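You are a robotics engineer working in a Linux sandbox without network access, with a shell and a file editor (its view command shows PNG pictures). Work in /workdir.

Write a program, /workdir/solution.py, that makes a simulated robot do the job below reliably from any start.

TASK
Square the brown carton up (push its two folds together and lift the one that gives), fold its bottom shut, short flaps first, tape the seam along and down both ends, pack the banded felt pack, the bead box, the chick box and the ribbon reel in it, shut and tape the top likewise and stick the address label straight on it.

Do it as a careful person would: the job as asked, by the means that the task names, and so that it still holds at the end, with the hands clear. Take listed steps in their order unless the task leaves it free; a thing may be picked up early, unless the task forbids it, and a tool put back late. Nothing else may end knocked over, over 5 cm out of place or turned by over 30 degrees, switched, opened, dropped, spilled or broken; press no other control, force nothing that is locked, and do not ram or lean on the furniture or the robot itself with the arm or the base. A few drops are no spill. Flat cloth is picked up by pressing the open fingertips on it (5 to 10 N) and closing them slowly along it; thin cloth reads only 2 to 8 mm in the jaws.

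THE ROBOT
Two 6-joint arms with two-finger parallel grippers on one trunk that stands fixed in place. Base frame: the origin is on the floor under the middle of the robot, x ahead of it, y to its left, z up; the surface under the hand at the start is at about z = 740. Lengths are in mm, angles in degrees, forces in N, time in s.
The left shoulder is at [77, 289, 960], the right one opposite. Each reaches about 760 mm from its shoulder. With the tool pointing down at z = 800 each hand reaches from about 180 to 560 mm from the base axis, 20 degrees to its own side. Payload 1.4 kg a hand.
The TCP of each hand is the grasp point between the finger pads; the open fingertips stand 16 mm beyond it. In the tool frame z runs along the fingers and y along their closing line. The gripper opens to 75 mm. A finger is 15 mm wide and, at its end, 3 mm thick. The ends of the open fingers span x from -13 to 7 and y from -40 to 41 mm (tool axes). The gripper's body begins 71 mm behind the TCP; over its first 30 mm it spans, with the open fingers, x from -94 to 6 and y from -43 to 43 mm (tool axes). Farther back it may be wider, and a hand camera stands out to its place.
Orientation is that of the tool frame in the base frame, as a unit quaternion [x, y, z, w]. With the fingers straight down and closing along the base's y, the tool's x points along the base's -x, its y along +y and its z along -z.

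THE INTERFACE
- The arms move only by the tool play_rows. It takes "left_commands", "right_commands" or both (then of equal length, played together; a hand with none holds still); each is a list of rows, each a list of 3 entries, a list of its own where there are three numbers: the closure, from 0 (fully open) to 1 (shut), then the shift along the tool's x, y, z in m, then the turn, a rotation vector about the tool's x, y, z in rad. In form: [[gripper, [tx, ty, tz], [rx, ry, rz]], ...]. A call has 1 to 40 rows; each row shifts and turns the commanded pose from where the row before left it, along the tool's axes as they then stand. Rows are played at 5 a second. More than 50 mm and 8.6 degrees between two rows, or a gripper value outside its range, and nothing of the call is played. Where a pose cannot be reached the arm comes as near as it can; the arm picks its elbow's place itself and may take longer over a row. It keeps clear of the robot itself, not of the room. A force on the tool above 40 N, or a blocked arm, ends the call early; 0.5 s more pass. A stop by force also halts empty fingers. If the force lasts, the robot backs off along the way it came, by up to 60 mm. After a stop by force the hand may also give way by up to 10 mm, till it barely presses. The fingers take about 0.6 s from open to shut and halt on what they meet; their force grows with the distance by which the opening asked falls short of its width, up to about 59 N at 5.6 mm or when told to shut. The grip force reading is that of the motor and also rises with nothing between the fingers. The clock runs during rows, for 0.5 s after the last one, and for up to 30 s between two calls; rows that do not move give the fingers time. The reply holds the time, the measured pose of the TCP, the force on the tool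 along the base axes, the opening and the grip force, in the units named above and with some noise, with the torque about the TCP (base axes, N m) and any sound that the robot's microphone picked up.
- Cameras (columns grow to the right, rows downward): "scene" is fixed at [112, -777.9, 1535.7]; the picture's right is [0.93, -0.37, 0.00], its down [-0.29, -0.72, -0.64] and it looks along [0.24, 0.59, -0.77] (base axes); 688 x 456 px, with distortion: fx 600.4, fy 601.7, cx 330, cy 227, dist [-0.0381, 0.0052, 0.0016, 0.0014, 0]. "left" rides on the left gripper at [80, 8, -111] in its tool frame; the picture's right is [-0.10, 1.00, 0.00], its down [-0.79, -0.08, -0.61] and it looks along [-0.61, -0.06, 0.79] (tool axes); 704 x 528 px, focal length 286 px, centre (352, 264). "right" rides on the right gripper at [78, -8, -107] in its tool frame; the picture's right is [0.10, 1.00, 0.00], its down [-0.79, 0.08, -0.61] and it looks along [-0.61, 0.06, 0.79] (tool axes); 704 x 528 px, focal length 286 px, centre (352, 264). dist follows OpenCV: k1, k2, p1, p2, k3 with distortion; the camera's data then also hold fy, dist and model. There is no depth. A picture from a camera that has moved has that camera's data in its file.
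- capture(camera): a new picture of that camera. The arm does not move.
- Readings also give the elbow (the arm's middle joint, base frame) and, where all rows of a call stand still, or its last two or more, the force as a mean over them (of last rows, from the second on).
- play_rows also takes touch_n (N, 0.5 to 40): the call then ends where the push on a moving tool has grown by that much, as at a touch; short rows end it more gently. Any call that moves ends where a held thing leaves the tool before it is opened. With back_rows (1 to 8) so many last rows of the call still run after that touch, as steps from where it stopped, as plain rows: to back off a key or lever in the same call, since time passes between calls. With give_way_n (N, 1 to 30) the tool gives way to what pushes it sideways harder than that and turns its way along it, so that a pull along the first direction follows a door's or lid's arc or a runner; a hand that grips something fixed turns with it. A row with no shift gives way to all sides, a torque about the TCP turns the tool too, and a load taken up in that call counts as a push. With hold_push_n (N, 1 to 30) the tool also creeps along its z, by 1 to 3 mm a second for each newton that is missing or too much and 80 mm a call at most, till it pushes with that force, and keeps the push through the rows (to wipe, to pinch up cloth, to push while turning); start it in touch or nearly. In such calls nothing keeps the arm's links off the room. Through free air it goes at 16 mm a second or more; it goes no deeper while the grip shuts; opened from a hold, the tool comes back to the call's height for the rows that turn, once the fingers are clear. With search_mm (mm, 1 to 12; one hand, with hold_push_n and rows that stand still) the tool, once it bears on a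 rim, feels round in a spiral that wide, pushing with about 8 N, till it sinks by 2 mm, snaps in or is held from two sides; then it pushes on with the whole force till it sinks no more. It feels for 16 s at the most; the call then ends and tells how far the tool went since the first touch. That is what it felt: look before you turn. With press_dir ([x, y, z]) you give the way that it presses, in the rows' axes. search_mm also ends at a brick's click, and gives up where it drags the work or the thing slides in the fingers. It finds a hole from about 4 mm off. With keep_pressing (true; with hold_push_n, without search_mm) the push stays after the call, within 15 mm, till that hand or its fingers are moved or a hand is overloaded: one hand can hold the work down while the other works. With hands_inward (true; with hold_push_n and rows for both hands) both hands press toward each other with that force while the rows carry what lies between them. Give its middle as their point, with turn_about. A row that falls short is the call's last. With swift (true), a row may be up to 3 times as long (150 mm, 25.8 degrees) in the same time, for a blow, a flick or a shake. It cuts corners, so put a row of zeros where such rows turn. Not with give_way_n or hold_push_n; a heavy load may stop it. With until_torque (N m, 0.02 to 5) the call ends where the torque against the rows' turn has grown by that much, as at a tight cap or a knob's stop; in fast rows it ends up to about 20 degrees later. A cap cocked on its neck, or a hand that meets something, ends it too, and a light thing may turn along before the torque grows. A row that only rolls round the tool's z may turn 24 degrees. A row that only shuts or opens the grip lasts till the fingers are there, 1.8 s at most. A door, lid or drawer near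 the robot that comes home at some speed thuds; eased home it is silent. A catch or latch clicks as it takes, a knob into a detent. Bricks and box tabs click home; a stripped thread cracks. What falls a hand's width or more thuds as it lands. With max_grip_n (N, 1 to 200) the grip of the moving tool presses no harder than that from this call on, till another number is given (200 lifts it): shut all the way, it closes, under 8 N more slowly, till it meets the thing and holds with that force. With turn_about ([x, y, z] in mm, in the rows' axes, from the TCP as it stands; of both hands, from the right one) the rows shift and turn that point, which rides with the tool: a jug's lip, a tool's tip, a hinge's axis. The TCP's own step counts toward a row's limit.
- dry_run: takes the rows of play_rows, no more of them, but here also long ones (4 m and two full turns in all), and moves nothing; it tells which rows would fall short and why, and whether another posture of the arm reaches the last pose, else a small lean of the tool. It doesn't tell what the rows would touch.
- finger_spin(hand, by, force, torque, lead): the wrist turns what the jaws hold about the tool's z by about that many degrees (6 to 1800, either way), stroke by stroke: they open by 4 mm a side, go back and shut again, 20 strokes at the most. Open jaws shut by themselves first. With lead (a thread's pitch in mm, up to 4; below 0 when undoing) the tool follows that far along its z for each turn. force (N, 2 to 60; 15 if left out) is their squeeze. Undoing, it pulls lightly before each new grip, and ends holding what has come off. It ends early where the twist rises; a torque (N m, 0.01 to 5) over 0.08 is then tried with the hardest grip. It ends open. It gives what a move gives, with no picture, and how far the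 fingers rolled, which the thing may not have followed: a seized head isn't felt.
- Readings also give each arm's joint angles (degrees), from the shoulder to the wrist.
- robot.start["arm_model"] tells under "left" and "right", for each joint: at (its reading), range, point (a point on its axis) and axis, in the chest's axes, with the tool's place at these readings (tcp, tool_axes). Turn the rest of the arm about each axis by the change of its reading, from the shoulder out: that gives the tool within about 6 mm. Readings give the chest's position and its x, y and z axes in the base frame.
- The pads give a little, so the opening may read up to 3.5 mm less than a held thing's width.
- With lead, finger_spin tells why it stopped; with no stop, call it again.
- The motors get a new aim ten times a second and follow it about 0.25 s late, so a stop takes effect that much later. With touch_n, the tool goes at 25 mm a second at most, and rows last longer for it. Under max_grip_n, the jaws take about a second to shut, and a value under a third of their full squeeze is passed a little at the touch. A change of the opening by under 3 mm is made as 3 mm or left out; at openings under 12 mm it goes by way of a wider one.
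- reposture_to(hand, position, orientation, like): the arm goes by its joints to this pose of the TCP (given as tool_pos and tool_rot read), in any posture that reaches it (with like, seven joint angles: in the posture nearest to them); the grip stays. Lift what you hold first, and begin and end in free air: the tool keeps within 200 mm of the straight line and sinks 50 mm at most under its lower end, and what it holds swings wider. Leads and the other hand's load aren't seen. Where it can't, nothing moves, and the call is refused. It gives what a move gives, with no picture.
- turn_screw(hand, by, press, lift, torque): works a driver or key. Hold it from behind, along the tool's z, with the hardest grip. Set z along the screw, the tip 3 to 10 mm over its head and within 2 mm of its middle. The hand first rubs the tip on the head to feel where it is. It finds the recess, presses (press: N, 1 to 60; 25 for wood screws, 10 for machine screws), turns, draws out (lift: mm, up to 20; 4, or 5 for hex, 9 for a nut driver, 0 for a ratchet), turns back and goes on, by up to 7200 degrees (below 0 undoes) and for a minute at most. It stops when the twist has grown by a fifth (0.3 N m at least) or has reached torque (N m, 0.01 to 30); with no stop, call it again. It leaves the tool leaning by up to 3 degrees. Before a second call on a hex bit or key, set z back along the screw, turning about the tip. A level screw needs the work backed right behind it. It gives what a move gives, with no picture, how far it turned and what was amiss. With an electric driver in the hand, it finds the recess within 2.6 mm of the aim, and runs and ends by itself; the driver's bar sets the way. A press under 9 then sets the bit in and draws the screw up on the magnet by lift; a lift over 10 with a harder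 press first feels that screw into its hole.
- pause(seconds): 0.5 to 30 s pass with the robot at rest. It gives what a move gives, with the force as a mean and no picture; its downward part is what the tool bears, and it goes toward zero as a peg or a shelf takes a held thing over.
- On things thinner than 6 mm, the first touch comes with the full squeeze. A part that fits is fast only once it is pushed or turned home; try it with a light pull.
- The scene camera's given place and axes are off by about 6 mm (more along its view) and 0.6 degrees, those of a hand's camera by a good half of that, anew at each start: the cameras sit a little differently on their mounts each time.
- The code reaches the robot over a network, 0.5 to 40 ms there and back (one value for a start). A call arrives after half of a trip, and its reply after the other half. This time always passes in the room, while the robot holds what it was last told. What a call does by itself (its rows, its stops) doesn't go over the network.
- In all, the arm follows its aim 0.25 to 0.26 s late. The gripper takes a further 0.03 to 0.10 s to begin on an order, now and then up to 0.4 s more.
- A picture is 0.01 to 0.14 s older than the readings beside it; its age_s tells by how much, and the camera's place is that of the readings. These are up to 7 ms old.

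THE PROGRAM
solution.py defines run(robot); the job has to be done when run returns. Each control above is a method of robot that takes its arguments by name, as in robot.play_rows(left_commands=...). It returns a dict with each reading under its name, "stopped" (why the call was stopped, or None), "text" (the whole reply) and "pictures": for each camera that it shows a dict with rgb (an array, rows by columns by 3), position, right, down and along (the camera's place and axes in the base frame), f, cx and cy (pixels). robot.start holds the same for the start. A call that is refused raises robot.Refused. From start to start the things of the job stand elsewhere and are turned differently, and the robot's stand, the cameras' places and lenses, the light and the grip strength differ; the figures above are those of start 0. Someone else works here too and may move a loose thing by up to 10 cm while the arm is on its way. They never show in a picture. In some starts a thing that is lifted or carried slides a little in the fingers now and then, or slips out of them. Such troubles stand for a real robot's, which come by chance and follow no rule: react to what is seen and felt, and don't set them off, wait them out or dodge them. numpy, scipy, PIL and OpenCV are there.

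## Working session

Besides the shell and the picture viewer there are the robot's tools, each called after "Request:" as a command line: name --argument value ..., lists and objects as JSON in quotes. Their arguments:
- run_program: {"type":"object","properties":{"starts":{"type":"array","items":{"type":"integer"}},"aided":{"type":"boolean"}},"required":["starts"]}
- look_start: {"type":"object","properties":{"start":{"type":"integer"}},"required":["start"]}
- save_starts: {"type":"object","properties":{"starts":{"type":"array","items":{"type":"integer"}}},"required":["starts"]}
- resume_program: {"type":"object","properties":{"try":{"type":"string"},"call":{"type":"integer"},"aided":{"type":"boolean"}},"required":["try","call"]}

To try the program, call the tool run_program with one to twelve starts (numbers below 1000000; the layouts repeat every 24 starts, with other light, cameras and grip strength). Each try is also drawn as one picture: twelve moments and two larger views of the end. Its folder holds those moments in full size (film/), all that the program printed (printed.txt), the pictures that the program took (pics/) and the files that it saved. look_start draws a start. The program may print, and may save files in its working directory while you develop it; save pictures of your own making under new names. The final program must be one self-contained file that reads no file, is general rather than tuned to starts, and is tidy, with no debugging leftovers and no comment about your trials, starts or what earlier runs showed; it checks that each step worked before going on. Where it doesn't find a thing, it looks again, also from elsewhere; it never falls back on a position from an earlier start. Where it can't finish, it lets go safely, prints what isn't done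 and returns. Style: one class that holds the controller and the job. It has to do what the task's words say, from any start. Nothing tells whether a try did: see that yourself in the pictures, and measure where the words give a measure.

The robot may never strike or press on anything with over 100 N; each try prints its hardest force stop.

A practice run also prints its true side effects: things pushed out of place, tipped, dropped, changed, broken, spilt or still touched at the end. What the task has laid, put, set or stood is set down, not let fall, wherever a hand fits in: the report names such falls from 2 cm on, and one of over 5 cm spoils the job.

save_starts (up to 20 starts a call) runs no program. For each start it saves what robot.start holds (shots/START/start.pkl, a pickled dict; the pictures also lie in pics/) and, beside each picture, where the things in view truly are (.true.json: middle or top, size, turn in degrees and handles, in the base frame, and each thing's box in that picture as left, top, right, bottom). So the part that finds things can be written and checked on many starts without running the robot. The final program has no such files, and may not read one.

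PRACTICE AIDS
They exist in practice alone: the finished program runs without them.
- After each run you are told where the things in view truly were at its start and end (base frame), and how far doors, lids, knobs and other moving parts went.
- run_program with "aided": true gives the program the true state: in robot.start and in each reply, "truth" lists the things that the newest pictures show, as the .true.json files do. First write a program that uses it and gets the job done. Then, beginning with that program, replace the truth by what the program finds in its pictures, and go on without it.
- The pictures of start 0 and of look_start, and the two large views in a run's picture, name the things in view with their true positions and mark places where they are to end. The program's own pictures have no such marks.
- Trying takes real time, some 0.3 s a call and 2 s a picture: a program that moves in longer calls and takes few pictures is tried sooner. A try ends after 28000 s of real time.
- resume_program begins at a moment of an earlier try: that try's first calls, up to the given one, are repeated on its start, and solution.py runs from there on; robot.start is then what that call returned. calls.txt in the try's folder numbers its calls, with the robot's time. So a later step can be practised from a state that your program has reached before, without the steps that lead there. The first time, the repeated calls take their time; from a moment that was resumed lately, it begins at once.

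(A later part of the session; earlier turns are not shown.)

```bash
cd /workdir && diff /tmp/src_0700/70_tape.py src/70_tape.py; cat tg.py; ls runs | tail -16; cat runs/120_start*/log.txt | head -40
```

```text
13c13
<         if not 17 < self.jaws("right", 0) < 29:
---
>         if self.attempt < 3 and not self.stays("gun", "right") or not 17 < self.jaws("right", 0) < 29:
154c154
<         """The left hand's open fingertips shut both long flaps and hold the carton down."""
---
>         """The left hand's open fingertips catch both long flaps, shut them near their edges and hold the carton down."""
158c158
<             knots = [hold_knot(self.box, *step, blocks) for step in ((75, 0), (45, 0), (25, 6), (10, 11), (0, 16))]
---
>             knots = [hold_knot(self.box, *step, blocks) for step in ((75, 0), (45, 0), (25, 6), (10, 12), (0, 19))]
160c160
<             return {"left": self.plan("left", knots, TIP, 60, beside, rigid=True, touching=True)}
---
>             return {"left": self.plan("left", knots, TIP, STROKE, beside, rigid=True, touching=True)}
162c162,163
<         self.track(self.approach("carton", planner), range(1, 5), gain=0.5, most=20)
---
>         ways = self.approach("carton", planner)
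>         self.track(ways, [3, 4, 4], self.track(ways, [1, 2], gain=0.5), gain=0.5, most=19, opening=46)
185c186
<         """Stick the tape on the right end wall, roll up it and set the roller on the seam."""
---
>         """Stick the tape on the right end wall, roll up it and set the roller on the seam, from above if a flap is in the way."""
200,203c201,209
<         for along, height in ((-118, ON_TOP + 1), (-107, ON_TOP + 1), (-103, ON_TOP)):
<             self.roll(lane, along, height, -3)
<         for along, push in ((-101, 1), (-97, 4), (-89, 7), (-78, 9)):
<             self.roll(lane, along, ON_TOP, -3, -Z, push)
---
>         for steps in (((-118, 1), (-107, 1), (-103, 0)), ((-112, 0), (-114, 10), (-112, 20), (-104, 24), (-94, 22), (-92, 8))):
>             for along, over in steps:
>                 self.roll(lane, along, ON_TOP + over, -3)
>             for along, push in ((-101, 1), (-97, 4), (-89, 7), (-78, 9)):
>                 miss = self.roll(lane, max(along, steps[-1][0]), ON_TOP, -3, -Z, push)
>             if miss[0] < 20:
>                 return
>             lane.update(force=2 * Z, shift=lane["shift"] * X)
>         raise Trouble("the roller doesn't get on to the seam")
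"tg.py RUN START a b hand name: tool vs a thing, call by call"
import sys; sys.path.insert(0,'/workdir')
from x3 import *
r,k,a,b=map(int,sys.argv[1:5]); h=sys.argv[5]; nm=sys.argv[6]
for c in range(a,b+1):
    try: st=load_state(r,c,k)
    except Exception as e: continue
    g=Dev(None,None,at=1); g.__dict__.update(st); rd=g.reading
    t=[t for n,t in g.T.items() if nm in n][0]
    if c==a: C,B=A(*t['centre']),turn(Z,t['yaw'])
    p,R=g.pose(h,None,TIP)
    print(c,'%.0f'%rd['t'],'tip',f0(B.T@(p-C)),'z',f2(B.T@R[:,2]),'y',f2(B.T@R[:,1]),'F',f0(B.T@g.push(h,TIP)),'w %.1f f %.1f'%(rd[h+'_grip_width'],rd[h+'_grip_force']),'thing',f0(B.T@(A(*t['centre'])-C)),'%.0f'%t['yaw'],f0(t['size']),rd.get('heard') or '',(rd.get('stopped') or '')[:40])
116_start58
117_start58
118_start66
119_start51
119_start56
119_start58
119_start63
119_start64
119_start66
119_start67
119_start68
119_start69
119_start70
119_start71
119_start72
120_start51
  5   9.9 base left [-0.3 -0.2 0.3 -0.3 -0.3 -0.4] [0.1 0.3 -0.2 0.5 -0.2 -0.1] [-0.2 0.4 -0.6 0.1 -0.3 -0.4] [-0.0 -0.1 0.4 -0.5 0.1 -0.1] [0.0 -0.6 0.6 0.2 -0.2 0.1]
 10  20.2 base right [-0.3 -0.4 -0.6 -0.1 0.1 -0.1] [0.1 0.3 0.0 0.4 0.1 -0.4] [-0.1 0.2 0.4 -0.3 -0.4 -0.3] [0.2 -0.4 0.0 0.0 -0.2 -0.2] [0.2 -0.2 -0.1 -0.3 0.4 0.3]
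 15  28.1 base2 left [0.1 -0.6 0.3 0.2 -0.2 0.1] [0.3 0.6 0.2 0.0 -0.3 0.2] [-0.2 1.0 -0.9 -0.1 -0.7 -0.2] [0.1 0.1 0.2 -0.7 0.3 0.2] [-0.4 -0.8 0.5 0.5 -0.2 -0.1]
 20  37.6 base2 right [0.2 0.1 -0.1 -0.2 0.4 -0.0] [0.5 -0.0 0.3 0.3 0.3 -0.1] [-0.2 0.6 -1.2 0.9 -0.1 -0.2] [0.1 -0.8 0.9 -0.5 -0.4 -0.6] [0.5 -0.4 0.2 -0.1 0.7 0.7]
 25  45.4 off left [1.0 1.5 -0.8 2.9 3.1 1.8] [0.1 3.1 -1.3 3.0 -1.3 2.3] [-0.5 2.6 -0.2 1.4 0.0 1.6] [-0.8 3.0 -0.2 1.2 -0.1 1.7] [0.8 1.7 -0.7 3.3 3.1 1.6]
 30  54.9 off right [1.0 1.3 -0.3 2.4 3.1 1.7] [0.6 2.4 -0.3 3.0 0.4 2.4] [-1.1 0.6 2.4 0.7 2.2 0.8] [-0.5 -0.6 3.0 -0.8 2.0 1.7] [1.5 1.8 -0.9 2.8 3.8 1.8]
 31  55.6 sync left dt 0.7 [0.0 -0.0 0.1 -0.0 0.0 0.0] [1.5 1.8 -0.9 2.8 4.0 1.8] ['t: 55.6']
 32  56.4 sync right dt 0.8 [0.2 -0.0 -0.0 -0.0 0.2 0.2] [0.0 -0.0 0.0 0.0 0.0 0.0] ['t: 56.4']
 37  64.2 synced left [0.1 0.3 -0.4 0.4 0.2 0.4] [0.0 0.5 0.4 -0.0 -0.3 0.3] [-0.1 0.4 -0.7 -0.2 -0.2 0.1] [-0.0 0.6 -0.7 -0.0 0.1 -0.1] [-0.3 -0.4 0.3 0.5 -0.3 -0.0]
 42  73.6 synced right [0.4 0.3 -0.4 0.6 0.4 0.3] [0.0 -0.0 0.3 0.4 0.4 -0.3] [-0.4 -0.5 1.4 -0.7 -0.0 -0.3] [0.2 -0.5 0.6 -0.5 -0.4 -0.4] [0.3 -0.4 0.2 -0.5 0.3 0.4]
 43  74.4 sync left dt 0.8 [0.0 0.3 0.1 0.5 0.1 -0.0] [0.2 -0.4 0.2 -0.5 0.3 0.4] ['t: 74.4']
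 44  75.1 sync left dt 0.7 [-0.1 0.3 0.1 0.5 -0.1 -0.1] [0.2 -0.4 0.2 -0.5 0.3 0.4] ['t: 75.1']
 45  75.8 sync left dt 0.7 [-0.1 0.3 0.1 0.5 -0.1 -0.1] [0.2 -0.4 0.2 -0.5 0.3 0.4] ['t: 75.8']
 46  76.5 sync right dt 0.7 [0.0 0.3 -0.1 0.3 0.0 -0.0] [-0.1 0.3 0.0 0.5 -0.1 -0.1] ['t: 76.5']
 47  77.3 sync right dt 0.8 [0.1 0.2 -0.1 0.1 0.2 -0.0] [-0.1 0.3 0.0 0.5 -0.1 -0.1] ['t: 77.3']
 48  78.0 sync right dt 0.7 [0.1 0.2 -0.1 0.1 0.2 -0.0] [-0.1 0.3 0.0 0.5 -0.1 -0.1] ['t: 78.0']
 53  85.9 synced2 left [-0.1 -0.2 -0.1 -0.2 -0.1 -0.0] [-0.1 0.4 0.1 0.3 -0.4 0.1] [0.1 0.5 -0.7 0.0 -0.4 0.2] [0.1 -0.1 0.4 -0.7 0.1 0.1] [-0.1 -0.2 -0.5 0.9 -0.0 -0.2]
 58  95.3 synced2 right [-0.0 -0.1 -0.2 -0.2 -0.0 -0.1] [0.4 0.1 0.4 0.1 0.3 -0.1] [0.0 0.4 -0.3 0.2 -0.2 -0.0] [-0.1 -0.4 0.6 -0.5 -0.5 -0.2] [0.4 -0.2 0.2 -0.3 0.6 0.2]
```

```bash
cd /workdir && python3 - <<'E'
from ed import *
sub(70,"(10, 12), (0, 19))","(10, 11), (0, 16))",
 "self.track(ways, [3, 4, 4], self.track(ways, [1, 2], gain=0.5), gain=0.5, most=19, opening=46)",
 "self.track(ways, [3, 4], self.track(ways, [1, 2], gain=0.5, most=20), gain=0.5, most=20, opening=46)")
sub(30,"""            self.aim.update({hand: self.angles(hand) for hand in ways})
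            slip =""","""            self.aim = {hand: self.angles(hand) for hand in SIDE}
            self.set_commands()
            slip =""",
'''    def rows(self, hand, q):''','''    def rest(self, hand, q):
        """The aims at which an arm stands at these joint angles without pushing."""
        if self.held[hand] and self.held[hand][0] == "gun":
            point, held = self.gun_in_hand
            return within_ranges(self.loaded(hand, q, GUN_WEIGHT * Z, point + held @ GUN_MASS))
        return within_ranges(q + self.sag[hand])

    def set_commands(self):
        """Rows count from the commanded pose, which isn't known after a stop: command both arms to stay where they are."""
        for hand in SIDE:
            aim = self.rest(hand, self.angles(hand))
            position, axes = forward(hand, aim)[:2]
            with suppress(self.robot.Refused):
                reading = self.call("reposture_to", hand=hand, position=position.tolist(), like=np.insert(aim, 2, 0).tolist(),
                                    orientation=Rotation.from_matrix(axes).as_quat().tolist())
                self.aim[hand] = self.angles(hand) if reading["stopped"] else aim

    def rows(self, hand, q):''',
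"self.play({hand: np.clip(way[:last + 1] + self.sag[hand], LOWEST + 0.3, HIGHEST - 0.3)}, mm=15)","self.play({hand: self.rest(hand, way[:last + 1])}, mm=15)",
"""np.clip(way["aims"][list(knots)] + self.sag[hand] + (trim or {}).get(hand, 0), LOWEST + 0.3, HIGHEST - 0.3)
                for hand, way in ways.items()}""","""within_ranges(way["aims"][list(knots)] + self.sag[hand] + (trim or {}).get(hand, 0)) for hand, way in ways.items()}""")
sub(90,"self.play({hand: [np.clip(self.angles(hand) + self.sag[hand], LOWEST + 0.3, HIGHEST - 0.3)] for hand in SIDE})","self.play({hand: [self.rest(hand, self.angles(hand))] for hand in SIDE})",
"""            self.draw_back(hand)
""","""            self.draw_back(hand)
        self.set_commands()
""")
sub('dev.py',"    def pause(s,seconds): return s.r\n","""    def pause(s,seconds): return s.r
    def reposture_to(s,hand,position,orientation,like):
        s.P[hand]=(A(*position),Rotation.from_quat(orientation).as_matrix()); return s.play_rows(**{hand+'_commands':[[1-s.r[hand+'_grip_width']/75,[0,0,0],[0,0,0]]]})
""")
E
grep -n "LOWEST" src/*.py; sed -n 60,203p src/10_geometry.py | grep -n "^def \|^[A-Z]"; grep -n -A4 "^def margin" src/10_geometry.py; echo; cut -c1-200 runs/119_start58/log.txt | head -60
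```

```text
src/10_geometry.py:21:LOWEST = np.array([-148.0, -88.0, 31.0, -88.0, 2.0, -118.0])
src/10_geometry.py:170:    return np.minimum(q - LOWEST, HIGHEST - q).min(-1)
src/30_control.py:196:                trials = np.clip(np.vstack([[vias], vias + spread * noise]), LOWEST + 5, HIGHEST - 5)
1:def unit(v):
6:def sin(deg):
10:def cos(deg):
14:def arctan(y, x):
18:def times(amount, direction):
23:def apply(matrix, v):
27:def turn(axis, deg):
34:def frame(z, x):
41:def heading(deg):
45:def angle_between(a, b):
49:def combinations(*choices):
54:def first_way(planner, options):
62:def blend(knots, at):
70:def forward(hand, q):
83:def inverse(hand, position, axes):
102:def offsets(q, error):
109:def margin(q):
114:def attitudes(step=13, most=105):
122:def hand_balls(opening):
129:def block_gaps(centres, blocks):
139:def ball_gaps(balls, others):
168:def margin(q):
169-    """How far the joints are from the ends of their ranges."""
170-    return np.minimum(q - LOWEST, HIGHEST - q).min(-1)
171-
172-

 38  59.2 survey flat 0.98 [373 -272 -97]; gun 0.94 [515 -696 8]; feeder 0.68 [515 11 -90]; ribbon 0.96 [364 36 -5]; felt 0.97 [255 107 2]; bead 0.58 [515 -126 206]; chick 0.86 [391 -83 248];
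 38  59.2 == step 0 find the things cpu 16
 38  59.2 == step 1 turn the tape gun to the hand cpu 0
 41  79.8    fit bead box 1 x1 0.94 [515 -126 207] d [0 -0 1]
 46  84.0    fit bead box 1 x1 0.57 [515 -126 207] d [0 0 0]
 46  84.0 stays bead box True [-0.0 0.0 0.0]
 57 106.5    fit chick box 1 x1 0.97 [392 -84 248] d [1 -1 0]
 62 110.7    fit chick box 1 x1 0.92 [392 -85 248] d [0 -1 -0]
 62 110.7 stays chick box True [-0.0 0.0 0.1]
 73 134.3    fit ribbon reel 1 x1 0.87 [364 35 -6] d [-0 -1 -1]
 78 138.8    fit ribbon reel 1 x1 0.64 [364 34 -7] d [-0 -1 -1]
 78 138.8 stays ribbon reel True [-0.0 -0.0 0.0]
  !! 82 stopped in row 4 (right hand): the held thing left the tool; the commanded pose is now the measured one {}
Trouble while trying to move the ribbon reel out of the way: the ribbon reel has slipped out of the fingers.
 88 152.9    fit ribbon reel 2 x1 -0.01 [364 35 -6] d [0 0 0]
 88 152.9    fit ribbon reel 2 x1 0.91 [245 -6 -3] d [1 -2 -3]
 91 159.5    fit carton 2 x1 0.99 [374 -271 -97] d [0 0 -0]
 94 165.0    fit carton 2 x1 0.98 [373 -273 -97] d [-0 -1 0]
 99 176.5    fit carton 2 x1 0.99 [360 -252 -91] d [10 -12 -1]
102 183.1    fit carton 2 x1 0.99 [360 -252 -91] d [-1 -0 -0]
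107 193.9    fit carton 2 x1 0.99 [359 -250 -91] d [9 -10 -1]
110 200.2    fit carton 2 x1 0.99 [359 -251 -91] d [-0 -0 -0]
115 211.2    fit carton 2 x1 0.99 [358 -249 -91] d [8 -9 -1]
118 214.5    fit carton 2 x1 0.99 [358 -250 -91] d [-1 -0 0]
136 269.8    fit carton 2 x1 0.92 [351 -317 -1 2 -0 -1 0 1 -0 -1 0 -3] d [-6 -2 -1]
136 269.8    fit carton 2 x1 0.34 [319 -315 -91] d [-38 -65 1]
136 269.8    fit carton 2 x1 0.45 [461 -313 -176] d [-27 -1 4]
136 269.8    fit carton 2 x1 0.38 [306 -329 -2] d [-2 -17 8]
136 269.8    fit carton 2 x1 -0.01 [573 -546 -173] d [53 70 7]
136 269.8 BOX [348 -321 819] az87 x[-0.05 -1.00 -0.00]z[1.00 -0.05 -0.00] rw:93
          skew -87
136 269.8 == step 2 square the carton up cpu 27
139 281.4    fit carton 1 x1 0.97 [351 -317 0 2 -0 -1 0 2 -0 -1 0 -3] d [0 -0 0]
  !! 140  {'left hand out of reach, approached as far as the arm can': 'row 11 (row 11: the arm would meet the other arm; short by 7.0 mm and 0.0 degrees)'}
Trouble while trying to stand it bottom up: an arm was stopped at its work.
147 297.6    fit carton 2 x1 0.51 [369 -330 13 7 -0 2 -0 -13 -0 -3 -2 -5] d [18 -13 13]
147 297.6    fit carton 2 x11 0.95 [395 -307 31 -2 -1 0 0 2 -1 -2 -0 -2] d [44 10 31]
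147 297.6 BOX [391 -314 819] az118 x[0.48 -0.88 -0.00]z[0.88 0.48 0.00] rw:88
          skew -89
Trouble while trying to stand it bottom up: the hands find no way to the carton.
153 304.4    fit carton 2 x1 0.96 [393 -308 0 -3 -2 -0 -0 2 0 -1 -0 -4] d [-1 -1 0]
153 304.4 BOX [391 -314 819] az118 x[0.48 -0.88 -0.00]z[0.88 0.48 0.00] ftf:1 rw:88
          skew -89
Trouble while trying to stand it bottom up: the hands find no way to the carton.
159 308.8    fit carton 2 x1 0.95 [394 -307 0 -3 -3 0 -0 3 0 -1 -0 -5] d [1 1 0]
159 308.8 BOX [391 -314 819] az118 x[0.48 -0.88 -0.00]z[0.88 0.48 0.00] ftf:1 rw:88
          skew -89
Trouble while trying to stand it bottom up: the hands find no way to the carton.
165 312.5    fit carton 2 x1 0.96 [393 -307 -0 -3 -3 0 -0 2 0 -1 0 -4] d [-1 -0 -0]
165 312.5 BOX [391 -314 819] az118 x[0.48 -0.88 -0.00]z[0.88 0.48 0.00] ftf:1 rw:88
          skew -89
Trouble while trying to stand it bottom up: the hands find no way to the carton.
171 317.0    fit carton 2 x1 0.96 [393 -307 -0 -3 -4 1 -0 2 0 -2 0 -4] d [0 -0 -0]
171 317.0 BOX [391 -314 819] az118 x[0.48 -0.88 -0.00]z[0.88 0.48 0.00] ftf:1 rw:88
          skew -89
FAIL Stuck('5 attempts to stand it bottom up have failed') [('achieve', 2268)]
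```

```bash
cd /workdir && python3 - <<'E'
from ed import *
sub(10,'''    return np.minimum(q - LOWEST, HIGHEST - q).min(-1)
''','''    return np.minimum(q - LOWEST, HIGHEST - q).min(-1)


def within_ranges(q):
    return np.clip(q, LOWEST + 0.3, HIGHEST - 0.3)
''')
E
grep -l "meet the other arm" runs/*/log.txt | head -20; grep -h "meet the other arm" runs/*/log.txt | cut -c1-220 | head -20
cat > /tmp/a1.py <<'E'
import sys; sys.path.insert(0,'/workdir')
from x3 import *
g=Dev(None,None,at=(119,140,58))
ql,qr=g.angles('left'),g.angles('right'); print(f0(ql),f0(qr),g.opening)
(cl,rl),(cr,rr)=g.balls('left',ql),g.balls('right',qr)
D=np.linalg.norm(cl[:,None]-cr[None],axis=-1)-rl[:,None]-rr[None]
for n in np.argsort(D.ravel())[:8]:
    i,j=np.unravel_index(n,D.shape); print(i-len(rl),j-len(rr),'%.0f'%D[i,j],f0(cl[i]),rl[i],f0(cr[j]),rr[j])
for h,q in(('left',ql),('right',qr)):
    p,R,J,L=forward(h,q); print(h,f0(p),*[f0(j) for j in J],f2(R[:,2]),f2(R[:,0]))
E
python3 /tmp/a1.py
```

```text
runs/031_start1/log.txt
runs/119_start58/log.txt
  50.3  L p[342 -28 788] e[0.3 -1.2 43.8] 0.4° F[-2 2 1] w0.0  {left hand out of reach, approached as far as the arm can: row 2 (row 2: the arm would meet the other arm; short by 8.0 mm and 0.0 degrees)}
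  51.0  L p[342 -28 788] e[-27.5 -29.1 43.9] 0.5° F[-1 1 1] w0.0  {left hand out of reach, approached as far as the arm can: row 1 (row 1: the arm would meet the other arm; short by 6.0 mm and 0.0 degrees)}
  51.7  L p[342 -28 788] e[28.3 26.7 44.2] 0.3° F[-0 1 -1] w0.0  {left hand out of reach, approached as far as the arm can: row 1 (row 1: the arm would meet the other arm; short by 6.0 mm and 0.0 degrees)}
  !! 140  {'left hand out of reach, approached as far as the arm can': 'row 11 (row 11: the arm would meet the other arm; short by 7.0 mm and 0.0 degrees)'}
[80 45 96 -41 103 -62] [-20 -10 101 60 90 -0] {'left': 64, 'right': 75.0}
-10 -1 81 [152 -182 1030] 36.0 [67 -297 1094] 40.0
-23 -1 94 [169 -249 986] 22.0 [67 -297 1094] 40.0
-32 -11 95 [187 -283 1000] 13.5 [221 -351 1108] 24.0
-32 -1 100 [187 -283 1000] 13.5 [67 -297 1094] 40.0
-31 -11 106 [207 -271 989] 13.5 [221 -351 1108] 24.0
-40 -11 107 [213 -288 982] 10.0 [221 -351 1108] 24.0
-24 -1 116 [146 -249 942] 22.0 [67 -297 1094] 40.0
-9 -1 116 [145 -137 1033] 32.0 [67 -297 1094] 40.0
left [241 -305 929] [63 280 960] [96 95 1146] [130 -101 991] [142 -172 977] [0.38 -0.91 -0.18] [0.80 0.42 -0.43]
right [341 -401 1048] [79 -307 960] [34 -291 1220] [265 -374 1278] [299 -386 1214] [0.47 -0.17 -0.87] [-0.82 0.29 -0.50]
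```

```bash
cd /workdir && sed -n '/^def ball_gaps/,$p' src/10_geometry.py; cat src/20_carton.py
```

```text
def ball_gaps(balls, others):
    """The least distance between two sets of balls, each (centres, radii)."""
    (a, radii), (b, other_radii) = balls, others
    squares = (a * a).sum(-1)[..., :, None] + (b * b).sum(-1)[..., None, :] - 2 * a @ np.swapaxes(b, -1, -2)
    return (np.sqrt(np.maximum(squares, 0)) - radii[:, None] - other_radii).min((-1, -2))



TIP = vec(-0.5, 0, 16)
ATTITUDES = attitudes()
OUTSIDE = vec(HALF_LENGTH + CARD, HALF_WIDTH + CARD, HALF_HEIGHT)
GAUGE_LEAN = 24.0
GAUGE = {hand: fold / sin(GAUGE_LEAN) - 6 for hand, fold in (("left", 4.0), ("right", 9.2))}
GAUGE_TIP = {hand: vec(-3, -SIDE[hand] * (GAUGE[hand] / 2 + 3), 16) for hand in SIDE}
CROSSWISE = OUTSIDE[[1, 0, 2]]
OPEN, SHUT = (0, 0, 0, 0), (90, 90, 90, 90)

# Where the arms work best: on the flat carton, on its bottom, on its top, and as they pack it.
FLAT_PLACE, SLIDE = vec(400, -130, -90), 65.0
WORK, TOP_WORK, WORK_AZIMUTH, PACKING = vec(425, -100), vec(445, -100), 141.0, vec(410, -265, 170)
LAG = vec(11, -9)  # by so much a carton that hangs from its flap trails the hand
TOP_ARMS = [vec(x, y, 0) for x, y in ((90, 22), (90, -22))]
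DRAG_ARMS = [vec(x, y, 0) for x, y in ((160, 0), (155, 95), (155, -95), (85, 100), (85, -100))]
FLAPS = {"right": (0, 1), "left": (0, -1), "far": (1, 1), "near": (1, -1)}


def upright(centre, axes):
    """The pose of a standing carton, with z up and x along its seam to the right."""
    return centre, frame(Z, axes[:, 0] * np.sign(axes[:, 0] @ (X - Y)))


def crosswise(box):
    """The same pose, with x across the seam."""
    return box[0], box[1] @ turn(Z, -90)


def crease(box, name):
    """The middle of an upper flap's crease, the way out of its wall and its half length."""
    (centre, axes), (axis, sign) = box, FLAPS[name]
    out = sign * axes[:, axis]
    return (centre + out * (OUTSIDE[axis] - CARD / 2) + Z * (SHORT_CREASE, HALF_HEIGHT)[axis], out,
            (HALF_WIDTH, HALF_LENGTH)[axis])


def on_flap(box, name, deg, radius, along=0.0, off=CARD / 2):
    """A point on the outside of an upper flap that is folded in by an angle, and the flap's normal."""
    middle, out, _ = crease(box, name)
    normal = cos(deg) * out + sin(deg) * Z
    return middle + radius * (cos(deg) * Z - sin(deg) * out) + off * normal + along * np.cross(Z, out), normal


def open_carton(box, folds):
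    """Blocks for the walls of a standing carton and for those upper flaps whose angles are given."""
    blocks = []
    for name in FLAPS:
        middle, out, half = crease(box, name)
        blocks.append((vec(*middle[:2], (middle[2] + TABLE) / 2), frame(Z, out), vec(CARD / 2, half, (middle[2] - TABLE) / 2)))
        if name in folds:
            point, normal = on_flap(box, name, folds[name], FLAP / 2, off=0)
            blocks.append((point, frame(unit(point - middle), normal), vec(CARD / 2, half, FLAP / 2)))
    return blocks


def whole_carton(box, ends, size=OUTSIDE):
    """One block round a carton whose flaps stand out by so much at its two ends."""
    (centre, axes), (below, above) = box, ends
    return centre + axes[:, 2] * (above - below) / 2, axes, size + Z * (above + below) / 2


def tube(box, hinge, ends, size):
    """Blocks for a carton whose flaps stand out at its ends, without the flap at the hinge."""
    (centre, axes), out = box, -(HALF_HEIGHT + FLAP / 2) * Z
    flaps = [(out + side * (size[0] - CARD / 2) * X, vec(CARD / 2, size[1], FLAP / 2)) for side in (1, -1)]
    flaps += [(out - hinge[1] * Y, vec(size[0], CARD / 2, FLAP / 2))]
    return [(centre + axes @ middle, axes, half) for middle, half in flaps] + [whole_carton(box, (0, ends[1]), size)]


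def lowest_point(block):
    return block[0][2] - np.abs(block[1][2]) @ block[2]


def press_knot(point, normal, force, blocks, axes=ATTITUDES):
    """A knot at which the shut fingertips push on a face; they hold best with their ends or narrow sides."""
    local = apply(np.swapaxes(axes, -1, -2), normal)
    dislike = (1 + local[..., 2]) / 2 + 4 * np.maximum(np.abs(local[..., 1]) - 0.3, 0)
    return dict(place=point + times(np.abs(local) @ vec(7.5, 3, 0), normal), axes=axes, force=-force * normal,
                blocks=blocks, dislike=np.where(local[..., 2] > 0.15, np.inf, dislike))


def hook_knot(box, name, deg, radius, force, blocks, opening, along=0.0, rise=0.0):
    """A knot at which the jaws straddle a flap's edge and the outer finger's pad pushes the flap."""
    point, normal = on_flap(box, name, deg, radius, along)
    out = crease(box, name)[1]
    tilt, lean, swivel, side = combinations(range(-40, 51, 8), range(-60, 61, 10), (-20, -10, 0, 10, 20), (1, -1))
    across = np.cross(Z, out)
    fingers = times(cos(lean), -times(cos(tilt), Z) - times(sin(tilt), out)) + times(sin(lean), across)
    axes = frame(fingers, times(side, across)) @ turn(Z, swivel)
    inward = axes[:, :, 1] * -np.sign(axes[:, :, 1] @ out)[:, None]
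    local = apply(np.swapaxes(axes, 1, 2), normal)
    place = point + rise * Z + inward * opening / 2 + times(7.5 * np.abs(local[:, 0]), normal)
    slant = tilt + max(deg, 0)
    dislike = (swivel / 20) ** 2 + (lean / 60) ** 2 + (np.maximum(slant - 100, 0) / 25) ** 2
    return dict(place=place, axes=axes, force=-force * normal, blocks=blocks,
                dislike=np.where((slant >= 0) & (slant < 145), dislike, np.inf))


def fold_knot(box, name, deg, radius, force, rub, blocks):
    """A knot at which the shut fingertips push a flap from above, and by a share of that toward its crease."""
    axes = ATTITUDES[ATTITUDES[:, 2, 2] < -cos(55)]
    knot = press_knot(*on_flap(box, name, deg, radius), force, blocks, axes)
    inward = sin(deg) * crease(box, name)[1] - cos(deg) * Z
    return {**knot, "force": knot["force"] + rub * force * cos(deg) * inward, "dislike": 5 * (1 + axes[:, 2, 2])}


def pinch_knot(box, name, inward, depth, force, blocks):
    """A knot at which the jaws straddle an end wall and its folded flap, off the middle, where the hand has room."""
    middle, out, _ = crease(box, name)
    tilts = (0,) if depth >= 0 else (-16, -8, 0, 8, 16)
    tilt, lean, side, along = combinations(tilts, (-16, -8, 0, 8, 16), (1, -1), (5, 15, 25, 35))
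    across = times(side, np.cross(Z, out))
    fingers = times(sin(lean), across) + times(sin(tilt), out) - times(cos(lean) * cos(tilt), Z)
    return dict(place=middle - inward * out - depth * Z + times(along, across), force=-force * Z, blocks=blocks,
                axes=frame(fingers, across), dislike=(np.abs(lean) + np.abs(tilt)) / 20)


def standing(place, azimuth, height):
    """The pose of a carton that stands with its z down and its x to the right at this azimuth."""
    along = -heading(azimuth)
    return vec(*place, TABLE + height), np.column_stack([along, np.cross(-Z, along), -Z])


def lying(place, azimuth, size=OUTSIDE):
    """The pose of a carton on its side, with its z away from the robot."""
    along = -heading(azimuth)
    return vec(*place, TABLE + size[1]), np.column_stack([along, -Z, np.cross(Z, along)])
```

```bash
cd /workdir && python3 - <<'E'
from ed import *
sub(30,'''        return np.min([gaps.min(-1), block_gaps(tips, [self.blocks["beam"]]).min(-1) - 5,
                       ball_gaps((centres[..., :-8, :], radii[:-8]), (upper_arm, np.full(5, 55)))], 0)''',
'''        other_shoulder = vec(60, -300 * SIDE[hand], 0) + times((905, 960, 1015), Z)
        return np.min([gaps.min(-1), block_gaps(tips, [self.blocks["beam"]]).min(-1) - 5,
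                       ball_gaps((centres[..., :-8, :], radii[:-8]), (upper_arm, np.full(5, 55))),
                       ball_gaps((centres, radii), (other_shoulder, np.full(3, 85)))], 0)''')
E
cat > /tmp/a1.py <<'E'
import sys; sys.path.insert(0,'/workdir')
from x3 import *
g=Dev(None,None,at=(119,136,58))
goal=standing(g.work+LAG,WORK_AZIMUTH,HALF_HEIGHT+FLAP+3)
print(g.work,f0(g.box[0]))
for h in SIDE:
    w=g.plan_stand(h,g.box,goal,(FLAP,FLAP),OUTSIDE); print(h,w and (w['cost'],f0(w['q'][1])))
# coverage map: lying carton at (x,y,az)
g.forget(*GOODS)
for az in (60,75,90,105,120,135):
  print('az',az)
  for x in (350,390,430,470):
    row=[]
    for y in range(-340,-120,40):
        box=lying((x,y),az); g.expect(box,OPEN,OPEN); s=''
        for h in SIDE:
            w=g.plan_stand(h,box,goal,(FLAP,FLAP),OUTSIDE); s+=h[0]+'%-3.0f'%w['cost'] if w else '.   '
        row.append(s)
    print('  x',x,' | '.join(row))
E
python3 /tmp/a1.py
```

```text
[ 415. -145.] [351 -317 818]
left None
right None
az 60
  x 350 l16 .    | l16 .    | l17 .    | l18 .    | l19 .    | l21 .   
  x 390 l16 r73  | l16 r49  | l16 .    | l17 .    | l19 .    | l20 .   
  x 430 l16 r33  | l16 r36  | l16 r43  | l17 .    | l18 .    | l20 .   
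  x 470 l17 r30  | l16 r31  | l16 r35  | l17 .    | l18 .    | l19 .   
az 75
  x 350 l21 .    | l15 .    | l15 .    | l16 .    | l17 .    | l19 .   
  x 390 l17 .    | l15 .    | l15 r80  | l16 r41  | l17 r47  | l18 .   
  x 430 l17 r127 | l15 r60  | l15 r36  | l16 r33  | l17 r36  | l18 r44 
  x 470 l17 r32  | l16 r32  | l16 r31  | l16 r30  | l16 r31  | l17 r33 
az 90
  x 350 .   .    | .   .    | l26 .    | l18 .    | l19 .    | l20 r51 
  x 390 l66 .    | l16 .    | l14 .    | l15 .    | l15 r57  | l16 r35 
  x 430 l67 r54  | l15 r53  | l15 .    | l15 r51  | l15 r34  | l16 r32 
  x 470 .   r35  | l16 r32  | l15 r31  | l15 r31  | l15 r29  | l16 r28 
az 105
  x 350 .   .    | .   .    | .   .    | l50 .    | l26 .    | l27 .   
  x 390 .   .    | l81 .    | l20 .    | l14 .    | l14 .    | l14 r123
  x 430 .   .    | l65 .    | l15 r69  | l13 r43  | l14 r37  | l14 r33 
  x 470 .   .    | l24 r62  | l15 r40  | l14 r32  | l14 r29  | l14 r27 
az 120
  x 350 .   .    | .   .    | .   .    | .   .    | .   .    | .   .   
  x 390 .   r102 | .   .    | .   .    | l50 .    | l15 .    | l13 r54 
  x 430 .   r61  | .   .    | l66 .    | l16 .    | l13 r66  | l12 r38 
  x 470 .   r45  | .   r77  | l24 .    | l15 r53  | l12 r39  | l12 r30 
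az 135
  x 350 .   .    | .   .    | .   .    | .   .    | .   .    | .   .   
  x 390 .   r79  | .   .    | .   r101 | .   .    | .   .    | l25 .   
  x 430 .   r42  | .   r44  | .   r53  | .   r83  | l41 .    | l18 .   
  x 470 .   r36  | .   r37  | .   r39  | l68 r44  | l19 r63  | l12 r44 
```

```bash
cd /workdir && cat > /tmp/a1.py <<'E'
import sys; sys.path.insert(0,'/workdir')
from x3 import *
g=Dev(None,None,at=(119,136,58))
g.forget(*GOODS)
W=g.work+LAG
for az in (60,90,105,120,135):
  print('az',az)
  for x in (310,350,390,430,470,510):
    row=[]
    for y in range(-380,-120,50):
        box=lying((x,y),az); g.expect(box,OPEN,OPEN); s='--    '
        for n,(p,a) in enumerate(((W,141),(A(430,y),az),(A(430,(y+W[1])/2),(az+141)/2),(A(430,y),az-30),(A(430,y),az+30),(A(x,y),az))):
            goal=standing(p,a,HALF_HEIGHT+FLAP+3)
            w={h:g.plan_stand(h,box,goal,(FLAP,FLAP),OUTSIDE) for h in SIDE}; w={h:v['cost'] for h,v in w.items() if v}
            if w: h=min(w,key=w.get); s='%d%s%-4.0f'%(n,h[0],w[h]); break
        row.append(s)
    print('  x',x,' | '.join(row))
E
time python3 /tmp/a1.py
```

```text
az 60
  x 310 0l28   | 0l17   | 0l18   | 0l19   | 0l21   | 0l26  
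  x 350 0l18   | 0l16   | 0l16   | 0l17   | 0l19   | 0l22  
  x 390 0l21   | 0l16   | 0l16   | 0l17   | 0l19   | 0l21  
  x 430 0r39   | 0l16   | 0l16   | 0l17   | 0l18   | 0l20  
  x 470 0l19   | 0l16   | 0l16   | 0l17   | 0l18   | 0l19  
  x 510 0l20   | 0l17   | 0l17   | 0l17   | 0l17   | 0l19  
az 90
  x 310 --     | --     | --     | --     | --     | --    
  x 350 --     | --     | 0l46   | 0l19   | 0l19   | 0l21  
  x 390 --     | 0l23   | 0l14   | 0l15   | 0l15   | 0l17  
  x 430 0r76   | 0l20   | 0l15   | 0l15   | 0l15   | 0l16  
  x 470 0r42   | 0l21   | 0l15   | 0l15   | 0l15   | 0l16  
  x 510 0r29   | 0l25   | 0l15   | 0l15   | 0l15   | 0l16  
az 105
  x 310 --     | --     | --     | --     | --     | --    
  x 350 --     | --     | --     | --     | 0l26   | 0l24  
  x 390 1r65   | --     | 0l35   | 0l14   | 0l14   | 0l15  
  x 430 1r51   | 4r46   | 0l18   | 0l13   | 0l14   | 0l14  
  x 470 1r41   | 4r36   | 0l17   | 0l14   | 0l14   | 0l14  
  x 510 0r37   | 0r35   | 0l22   | 0l14   | 0l14   | 0l14  
az 120
  x 310 4r53   | --     | --     | --     | --     | --    
  x 350 4r36   | --     | --     | --     | --     | --    
  x 390 0r85   | 0r104  | --     | --     | 0l15   | 0l13  
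  x 430 0r46   | 0r77   | 1r54   | 0l19   | 0l13   | 0l12  
  x 470 0r39   | 0r48   | 1r41   | 0l16   | 0l12   | 0l12  
  x 510 0r33   | 0r36   | 0r40   | 0l19   | 0l13   | 0l13  
az 135
  x 310 0r99   | 1r49   | --     | --     | --     | --    
  x 350 0r82   | 1r37   | --     | --     | --     | --    
  x 390 0r51   | 0r82   | 4r35   | --     | 4r48   | 0l25  
  x 430 0r41   | 0r42   | 0r48   | 0r75   | 0l41   | 0l17  
  x 470 0r36   | 0r36   | 0r38   | 0r43   | 0l19   | 0l11  
  x 510 0r32   | 0r32   | 0r32   | 0r33   | 0l16   | 0l12  
real	0m12.499s
user	0m12.637s
sys	0m0.060s
```

```bash
cd /workdir && cut -c1-220 runs/119_start63/log.txt | grep -v "stays\|fit" | head -30; grep fit runs/119_start63/log.txt | cut -c1-100 | head -30; sed -n '/^def patch/,/^def [a-z]*(/p;/^def spots/,/^def [a-z]*(/p' src/28_sight.py; grep -n "^def \|^class \|^[A-Z]" src/28_sight.py | cut -c1-170
```

```text
 38  56.6 survey flat 0.97 [509 -320 -101]; gun 0.98 [685 -735 4]; feeder 0.81 [684 40 -102]; ribbon 0.95 [365 145 5]; felt 0.98 [525 62 161]; bead 0.81 [433 -49 188]; chick 0.78 [577 -130 174];
 38  56.6 == step 0 find the things cpu 16
 50  86.0 == step 1 turn the tape gun to the hand cpu 1
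FAIL Stuck('5 attempts to move the bead box out of the way have failed') [('achieve', 2260), ('square', 1454), ('make_room', 1391), ('tidy', 1357), ('achieve', 2268)]
 41  76.2    fit gun 1 x1 0.96 [685 -734 4] d [0 1 0]
 45  79.8    fit gun 1 x1 0.75 [684 -733 4] d [-1 1 0]
 50  86.0    fit gun 1 x1 0.94 [613 -724 9] d [4 1 0]
 52  93.6    fit chick box 1 x1 0.96 [578 -130 174] d [1 -0 -0]
 57  97.7    fit chick box 1 x1 0.87 [579 -130 174] d [1 -0 0]
 68 115.4    fit chick box 1 x1 0.96 [366 40 0] d [1 0 0]
 73 119.5    fit chick box 1 x1 0.96 [368 40 0] d [2 -0 -0]
 84 136.7    fit bead box 1 x1 0.96 [433 -50 188] d [0 -0 -0]
 89 140.8    fit bead box 1 x1 0.97 [434 -50 188] d [0 -0 -0]
 99 153.3    fit bead box 1 x1 0.96 [365 40 0] d [0 -0 0]
104 157.6    fit bead box 1 x1 0.97 [366 40 -0] d [1 0 -0]
114 169.0    fit bead box 1 x1 0.96 [366 40 -0] d [1 0 -0]
119 173.1    fit bead box 1 x1 0.96 [368 40 -1] d [2 -0 -0]
129 184.9    fit bead box 1 x1 0.96 [366 40 0] d [1 -0 0]
143 200.7    fit bead box 1 x1 0.96 [366 40 -0] d [1 -0 -0]
def spots(block):
    """Points spread over a level block."""
    centre, axes, half = block
    x, y = combinations(np.linspace(-1, 1, 7), np.linspace(-1, 1, 5))
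    return centre + times(x * half[0], axes[:, 0]) + times(y * half[1], axes[:, 1])


def patch(place, first, last, half_width):
def patch(place, first, last, half_width):
    """A piece of the table and all above it, from first to last along the heading of a place."""
    origin, axes = on_table(place)
    return origin + axes[:, 0] * (first + last) / 2, axes, vec((last - first) / 2, half_width, 2000)


def between(start, goal, share, pivot=HALF_WIDTH * X):
4:COLOURS = {"carton": (22, 40, 0.27, 0.8, 2), "gun": (-10, 12, 0.42, 1, 2), "feeder": (200, 225, 0.09, 0.32, 0.62),
7:FEEDER, LABEL, LABEL_PLACE = vec(59.5, 54.2, 35.6), vec(38, 57, 0.1), vec(0, -30, 75)
9:FLAT = ((0, 0, 1.9, 0, 112, 48), (0, 0, 1.9, 0, 106.5, 124.4), (-36, 0, 7.9, 2, 76, 45), (-35, 0, 7.9, 2, 71.3, 121.2),
11:OPEN_TIPS = np.array([(5.5, -39.1, 15), (5.5, 39.1, 15)], float)
12:TURNS = {"flat carton": range(-180, 0, 10), "gun": range(-180, 180, 8), "feeder": range(-130, -49, 10), "ribbon reel": (0,),
14:FAIR_MATCH, GOOD_MATCH, SURE_MATCH = 0.5, 0.8, 0.93
15:SHIFTS = [70 * heading(deg) for deg in range(0, 360, 60)] + [25 * Z, -25 * Z]
16:GATES = (24, 16, 10, 6, 4, 2.5, 1.5, 1.5)
17:CAMERA, SIGHT = vec(80, 0, -111), unit(vec(-0.3, 0, 1))
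18:MAP_STEP = 4.0
19:MAP = np.stack(np.meshgrid(np.arange(60, 760, MAP_STEP), np.arange(-740, 460, MAP_STEP), TABLE, indexing="ij"), -1)[:, :, 0]
22:UNKNOWN = vec(0.6, 0.6, 0.7, 3, 2, 2.5, 12, 4, 5, 4, 3, 5, 0.3, 0.3, 0.3)
23:SLACK = np.repeat([0.3, 2, 0.01, 0.01], [6, 3, 3, 3])
26:SURVEY = {"left": ((22, 0, 108, 78, 87, 22), (1, 25, 78, 76, 78, 1), (14, 35, 72, 52, 90, 14), (29, 15, 125, 11, 40, 106),
34:def placed(blocks, centre, axes):
38:def disc(centre, radius, half_height):
42:def panels(skew, upper, lower):
57:def looks(name):
69:def on_table(place):
74:def table_corner(top):
81:def rigid_model(name, place, spread=(30, 30, 20)):
87:def footprint(block):
93:def spots(block):
100:def patch(place, first, last, half_width):
106:def between(start, goal, share, pivot=HALF_WIDTH * X):
113:def bulk(name, place):
125:def carton_model(box, angles):
133:def ray_gaps(origins, directions, blocks):
143:class View:
211:def fingertip_hint(views):
```

```bash
cd /workdir && cat > /tmp/a1.py <<'E'
import sys; sys.path.insert(0,'/workdir')
from x3 import *
g=Dev(None,None,at=(119,83,63))
print('corner',g.corner,'work',g.work,{n:f0(p) for n,p in g.places.items()})
goal=g.squaring_place(2.5); print('goal',goal)
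zones=g.work_zones(g.work)+g.flat_zones(goal)
I=np.full((600,500,3),255,np.uint8)
def px(p): return (int((400-p[1])/2.2),int((800-p[0])/1.4))
def box(b,col):
    c,a,h=b; P=[px(c+a@A(i*h[0],j*h[1],0)) for i,j in((1,1),(1,-1),(-1,-1),(-1,1))]; cv2.polylines(I,[np.array(P)],True,col,1)
def px(p): return (int((400-p[1])/2),int((800-p[0])/2))
I=np.full((400,600,3),255,np.uint8)
for z in zones: box(z,(200,200,255))
for n,b in g.blocks.items():
    if n not in('table','mast'): box(b,(0,0,0))
cv2.line(I,px((g.corner[0],400)),px((g.corner[0],-800)),(255,0,0)); cv2.line(I,px((0,g.corner[1])),px((800,g.corner[1])),(255,0,0))
P=list(g.free_places('bead box',zones,STORE)); print(len(P),[f0(p) for p in P[:10]])
for p in P: cv2.circle(I,px(p),1,(0,160,0),-1)
cv2.imwrite('v/o.png',cv2.resize(I,None,fx=1.5,fy=1.5))
grips={hand: g.grip_on(hand,'bead box',way["q"][2]) for hand,way in g.pickers('bead box',g.places['bead box']).items()}; print(list(grips))
for h in SIDE:
    w=g.plan_pick(h,'bead box',g.places['bead box'],MOST_LEAN); gr=g.grip_on(h,'bead box',w['q'][2]); print(h,w['cost'],[f0(p) for p in P if g.plan_set(h,'bead box',gr,p)][:10])
E
python3 /tmp/a1.py
```

```text
corner [304. 232.] work [ 425. -100.] {'flat carton': '[509 -320 -101]', 'gun': '[613 -724 9]', 'feeder': '[684 40 -102]', 'ribbon reel': '[365 145 5]', 'felt pack': '[525 62 161]', 'bead box': '[433 -49 188]', 'chick box': '[500 190 0]'}
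goal [ 410. -140.  -90.]
18 ['[605 175 -90]', '[605 175 60]', '[605 160 0]', '[605 175 0]', '[590 160 -90]', '[605 190 0]', '[590 175 -90]', '[590 160 60]', '[590 145 30]', '[605 175 -60]']
['right']
left 6.7788991894792945 []
right 0.4939780017927842 []
```

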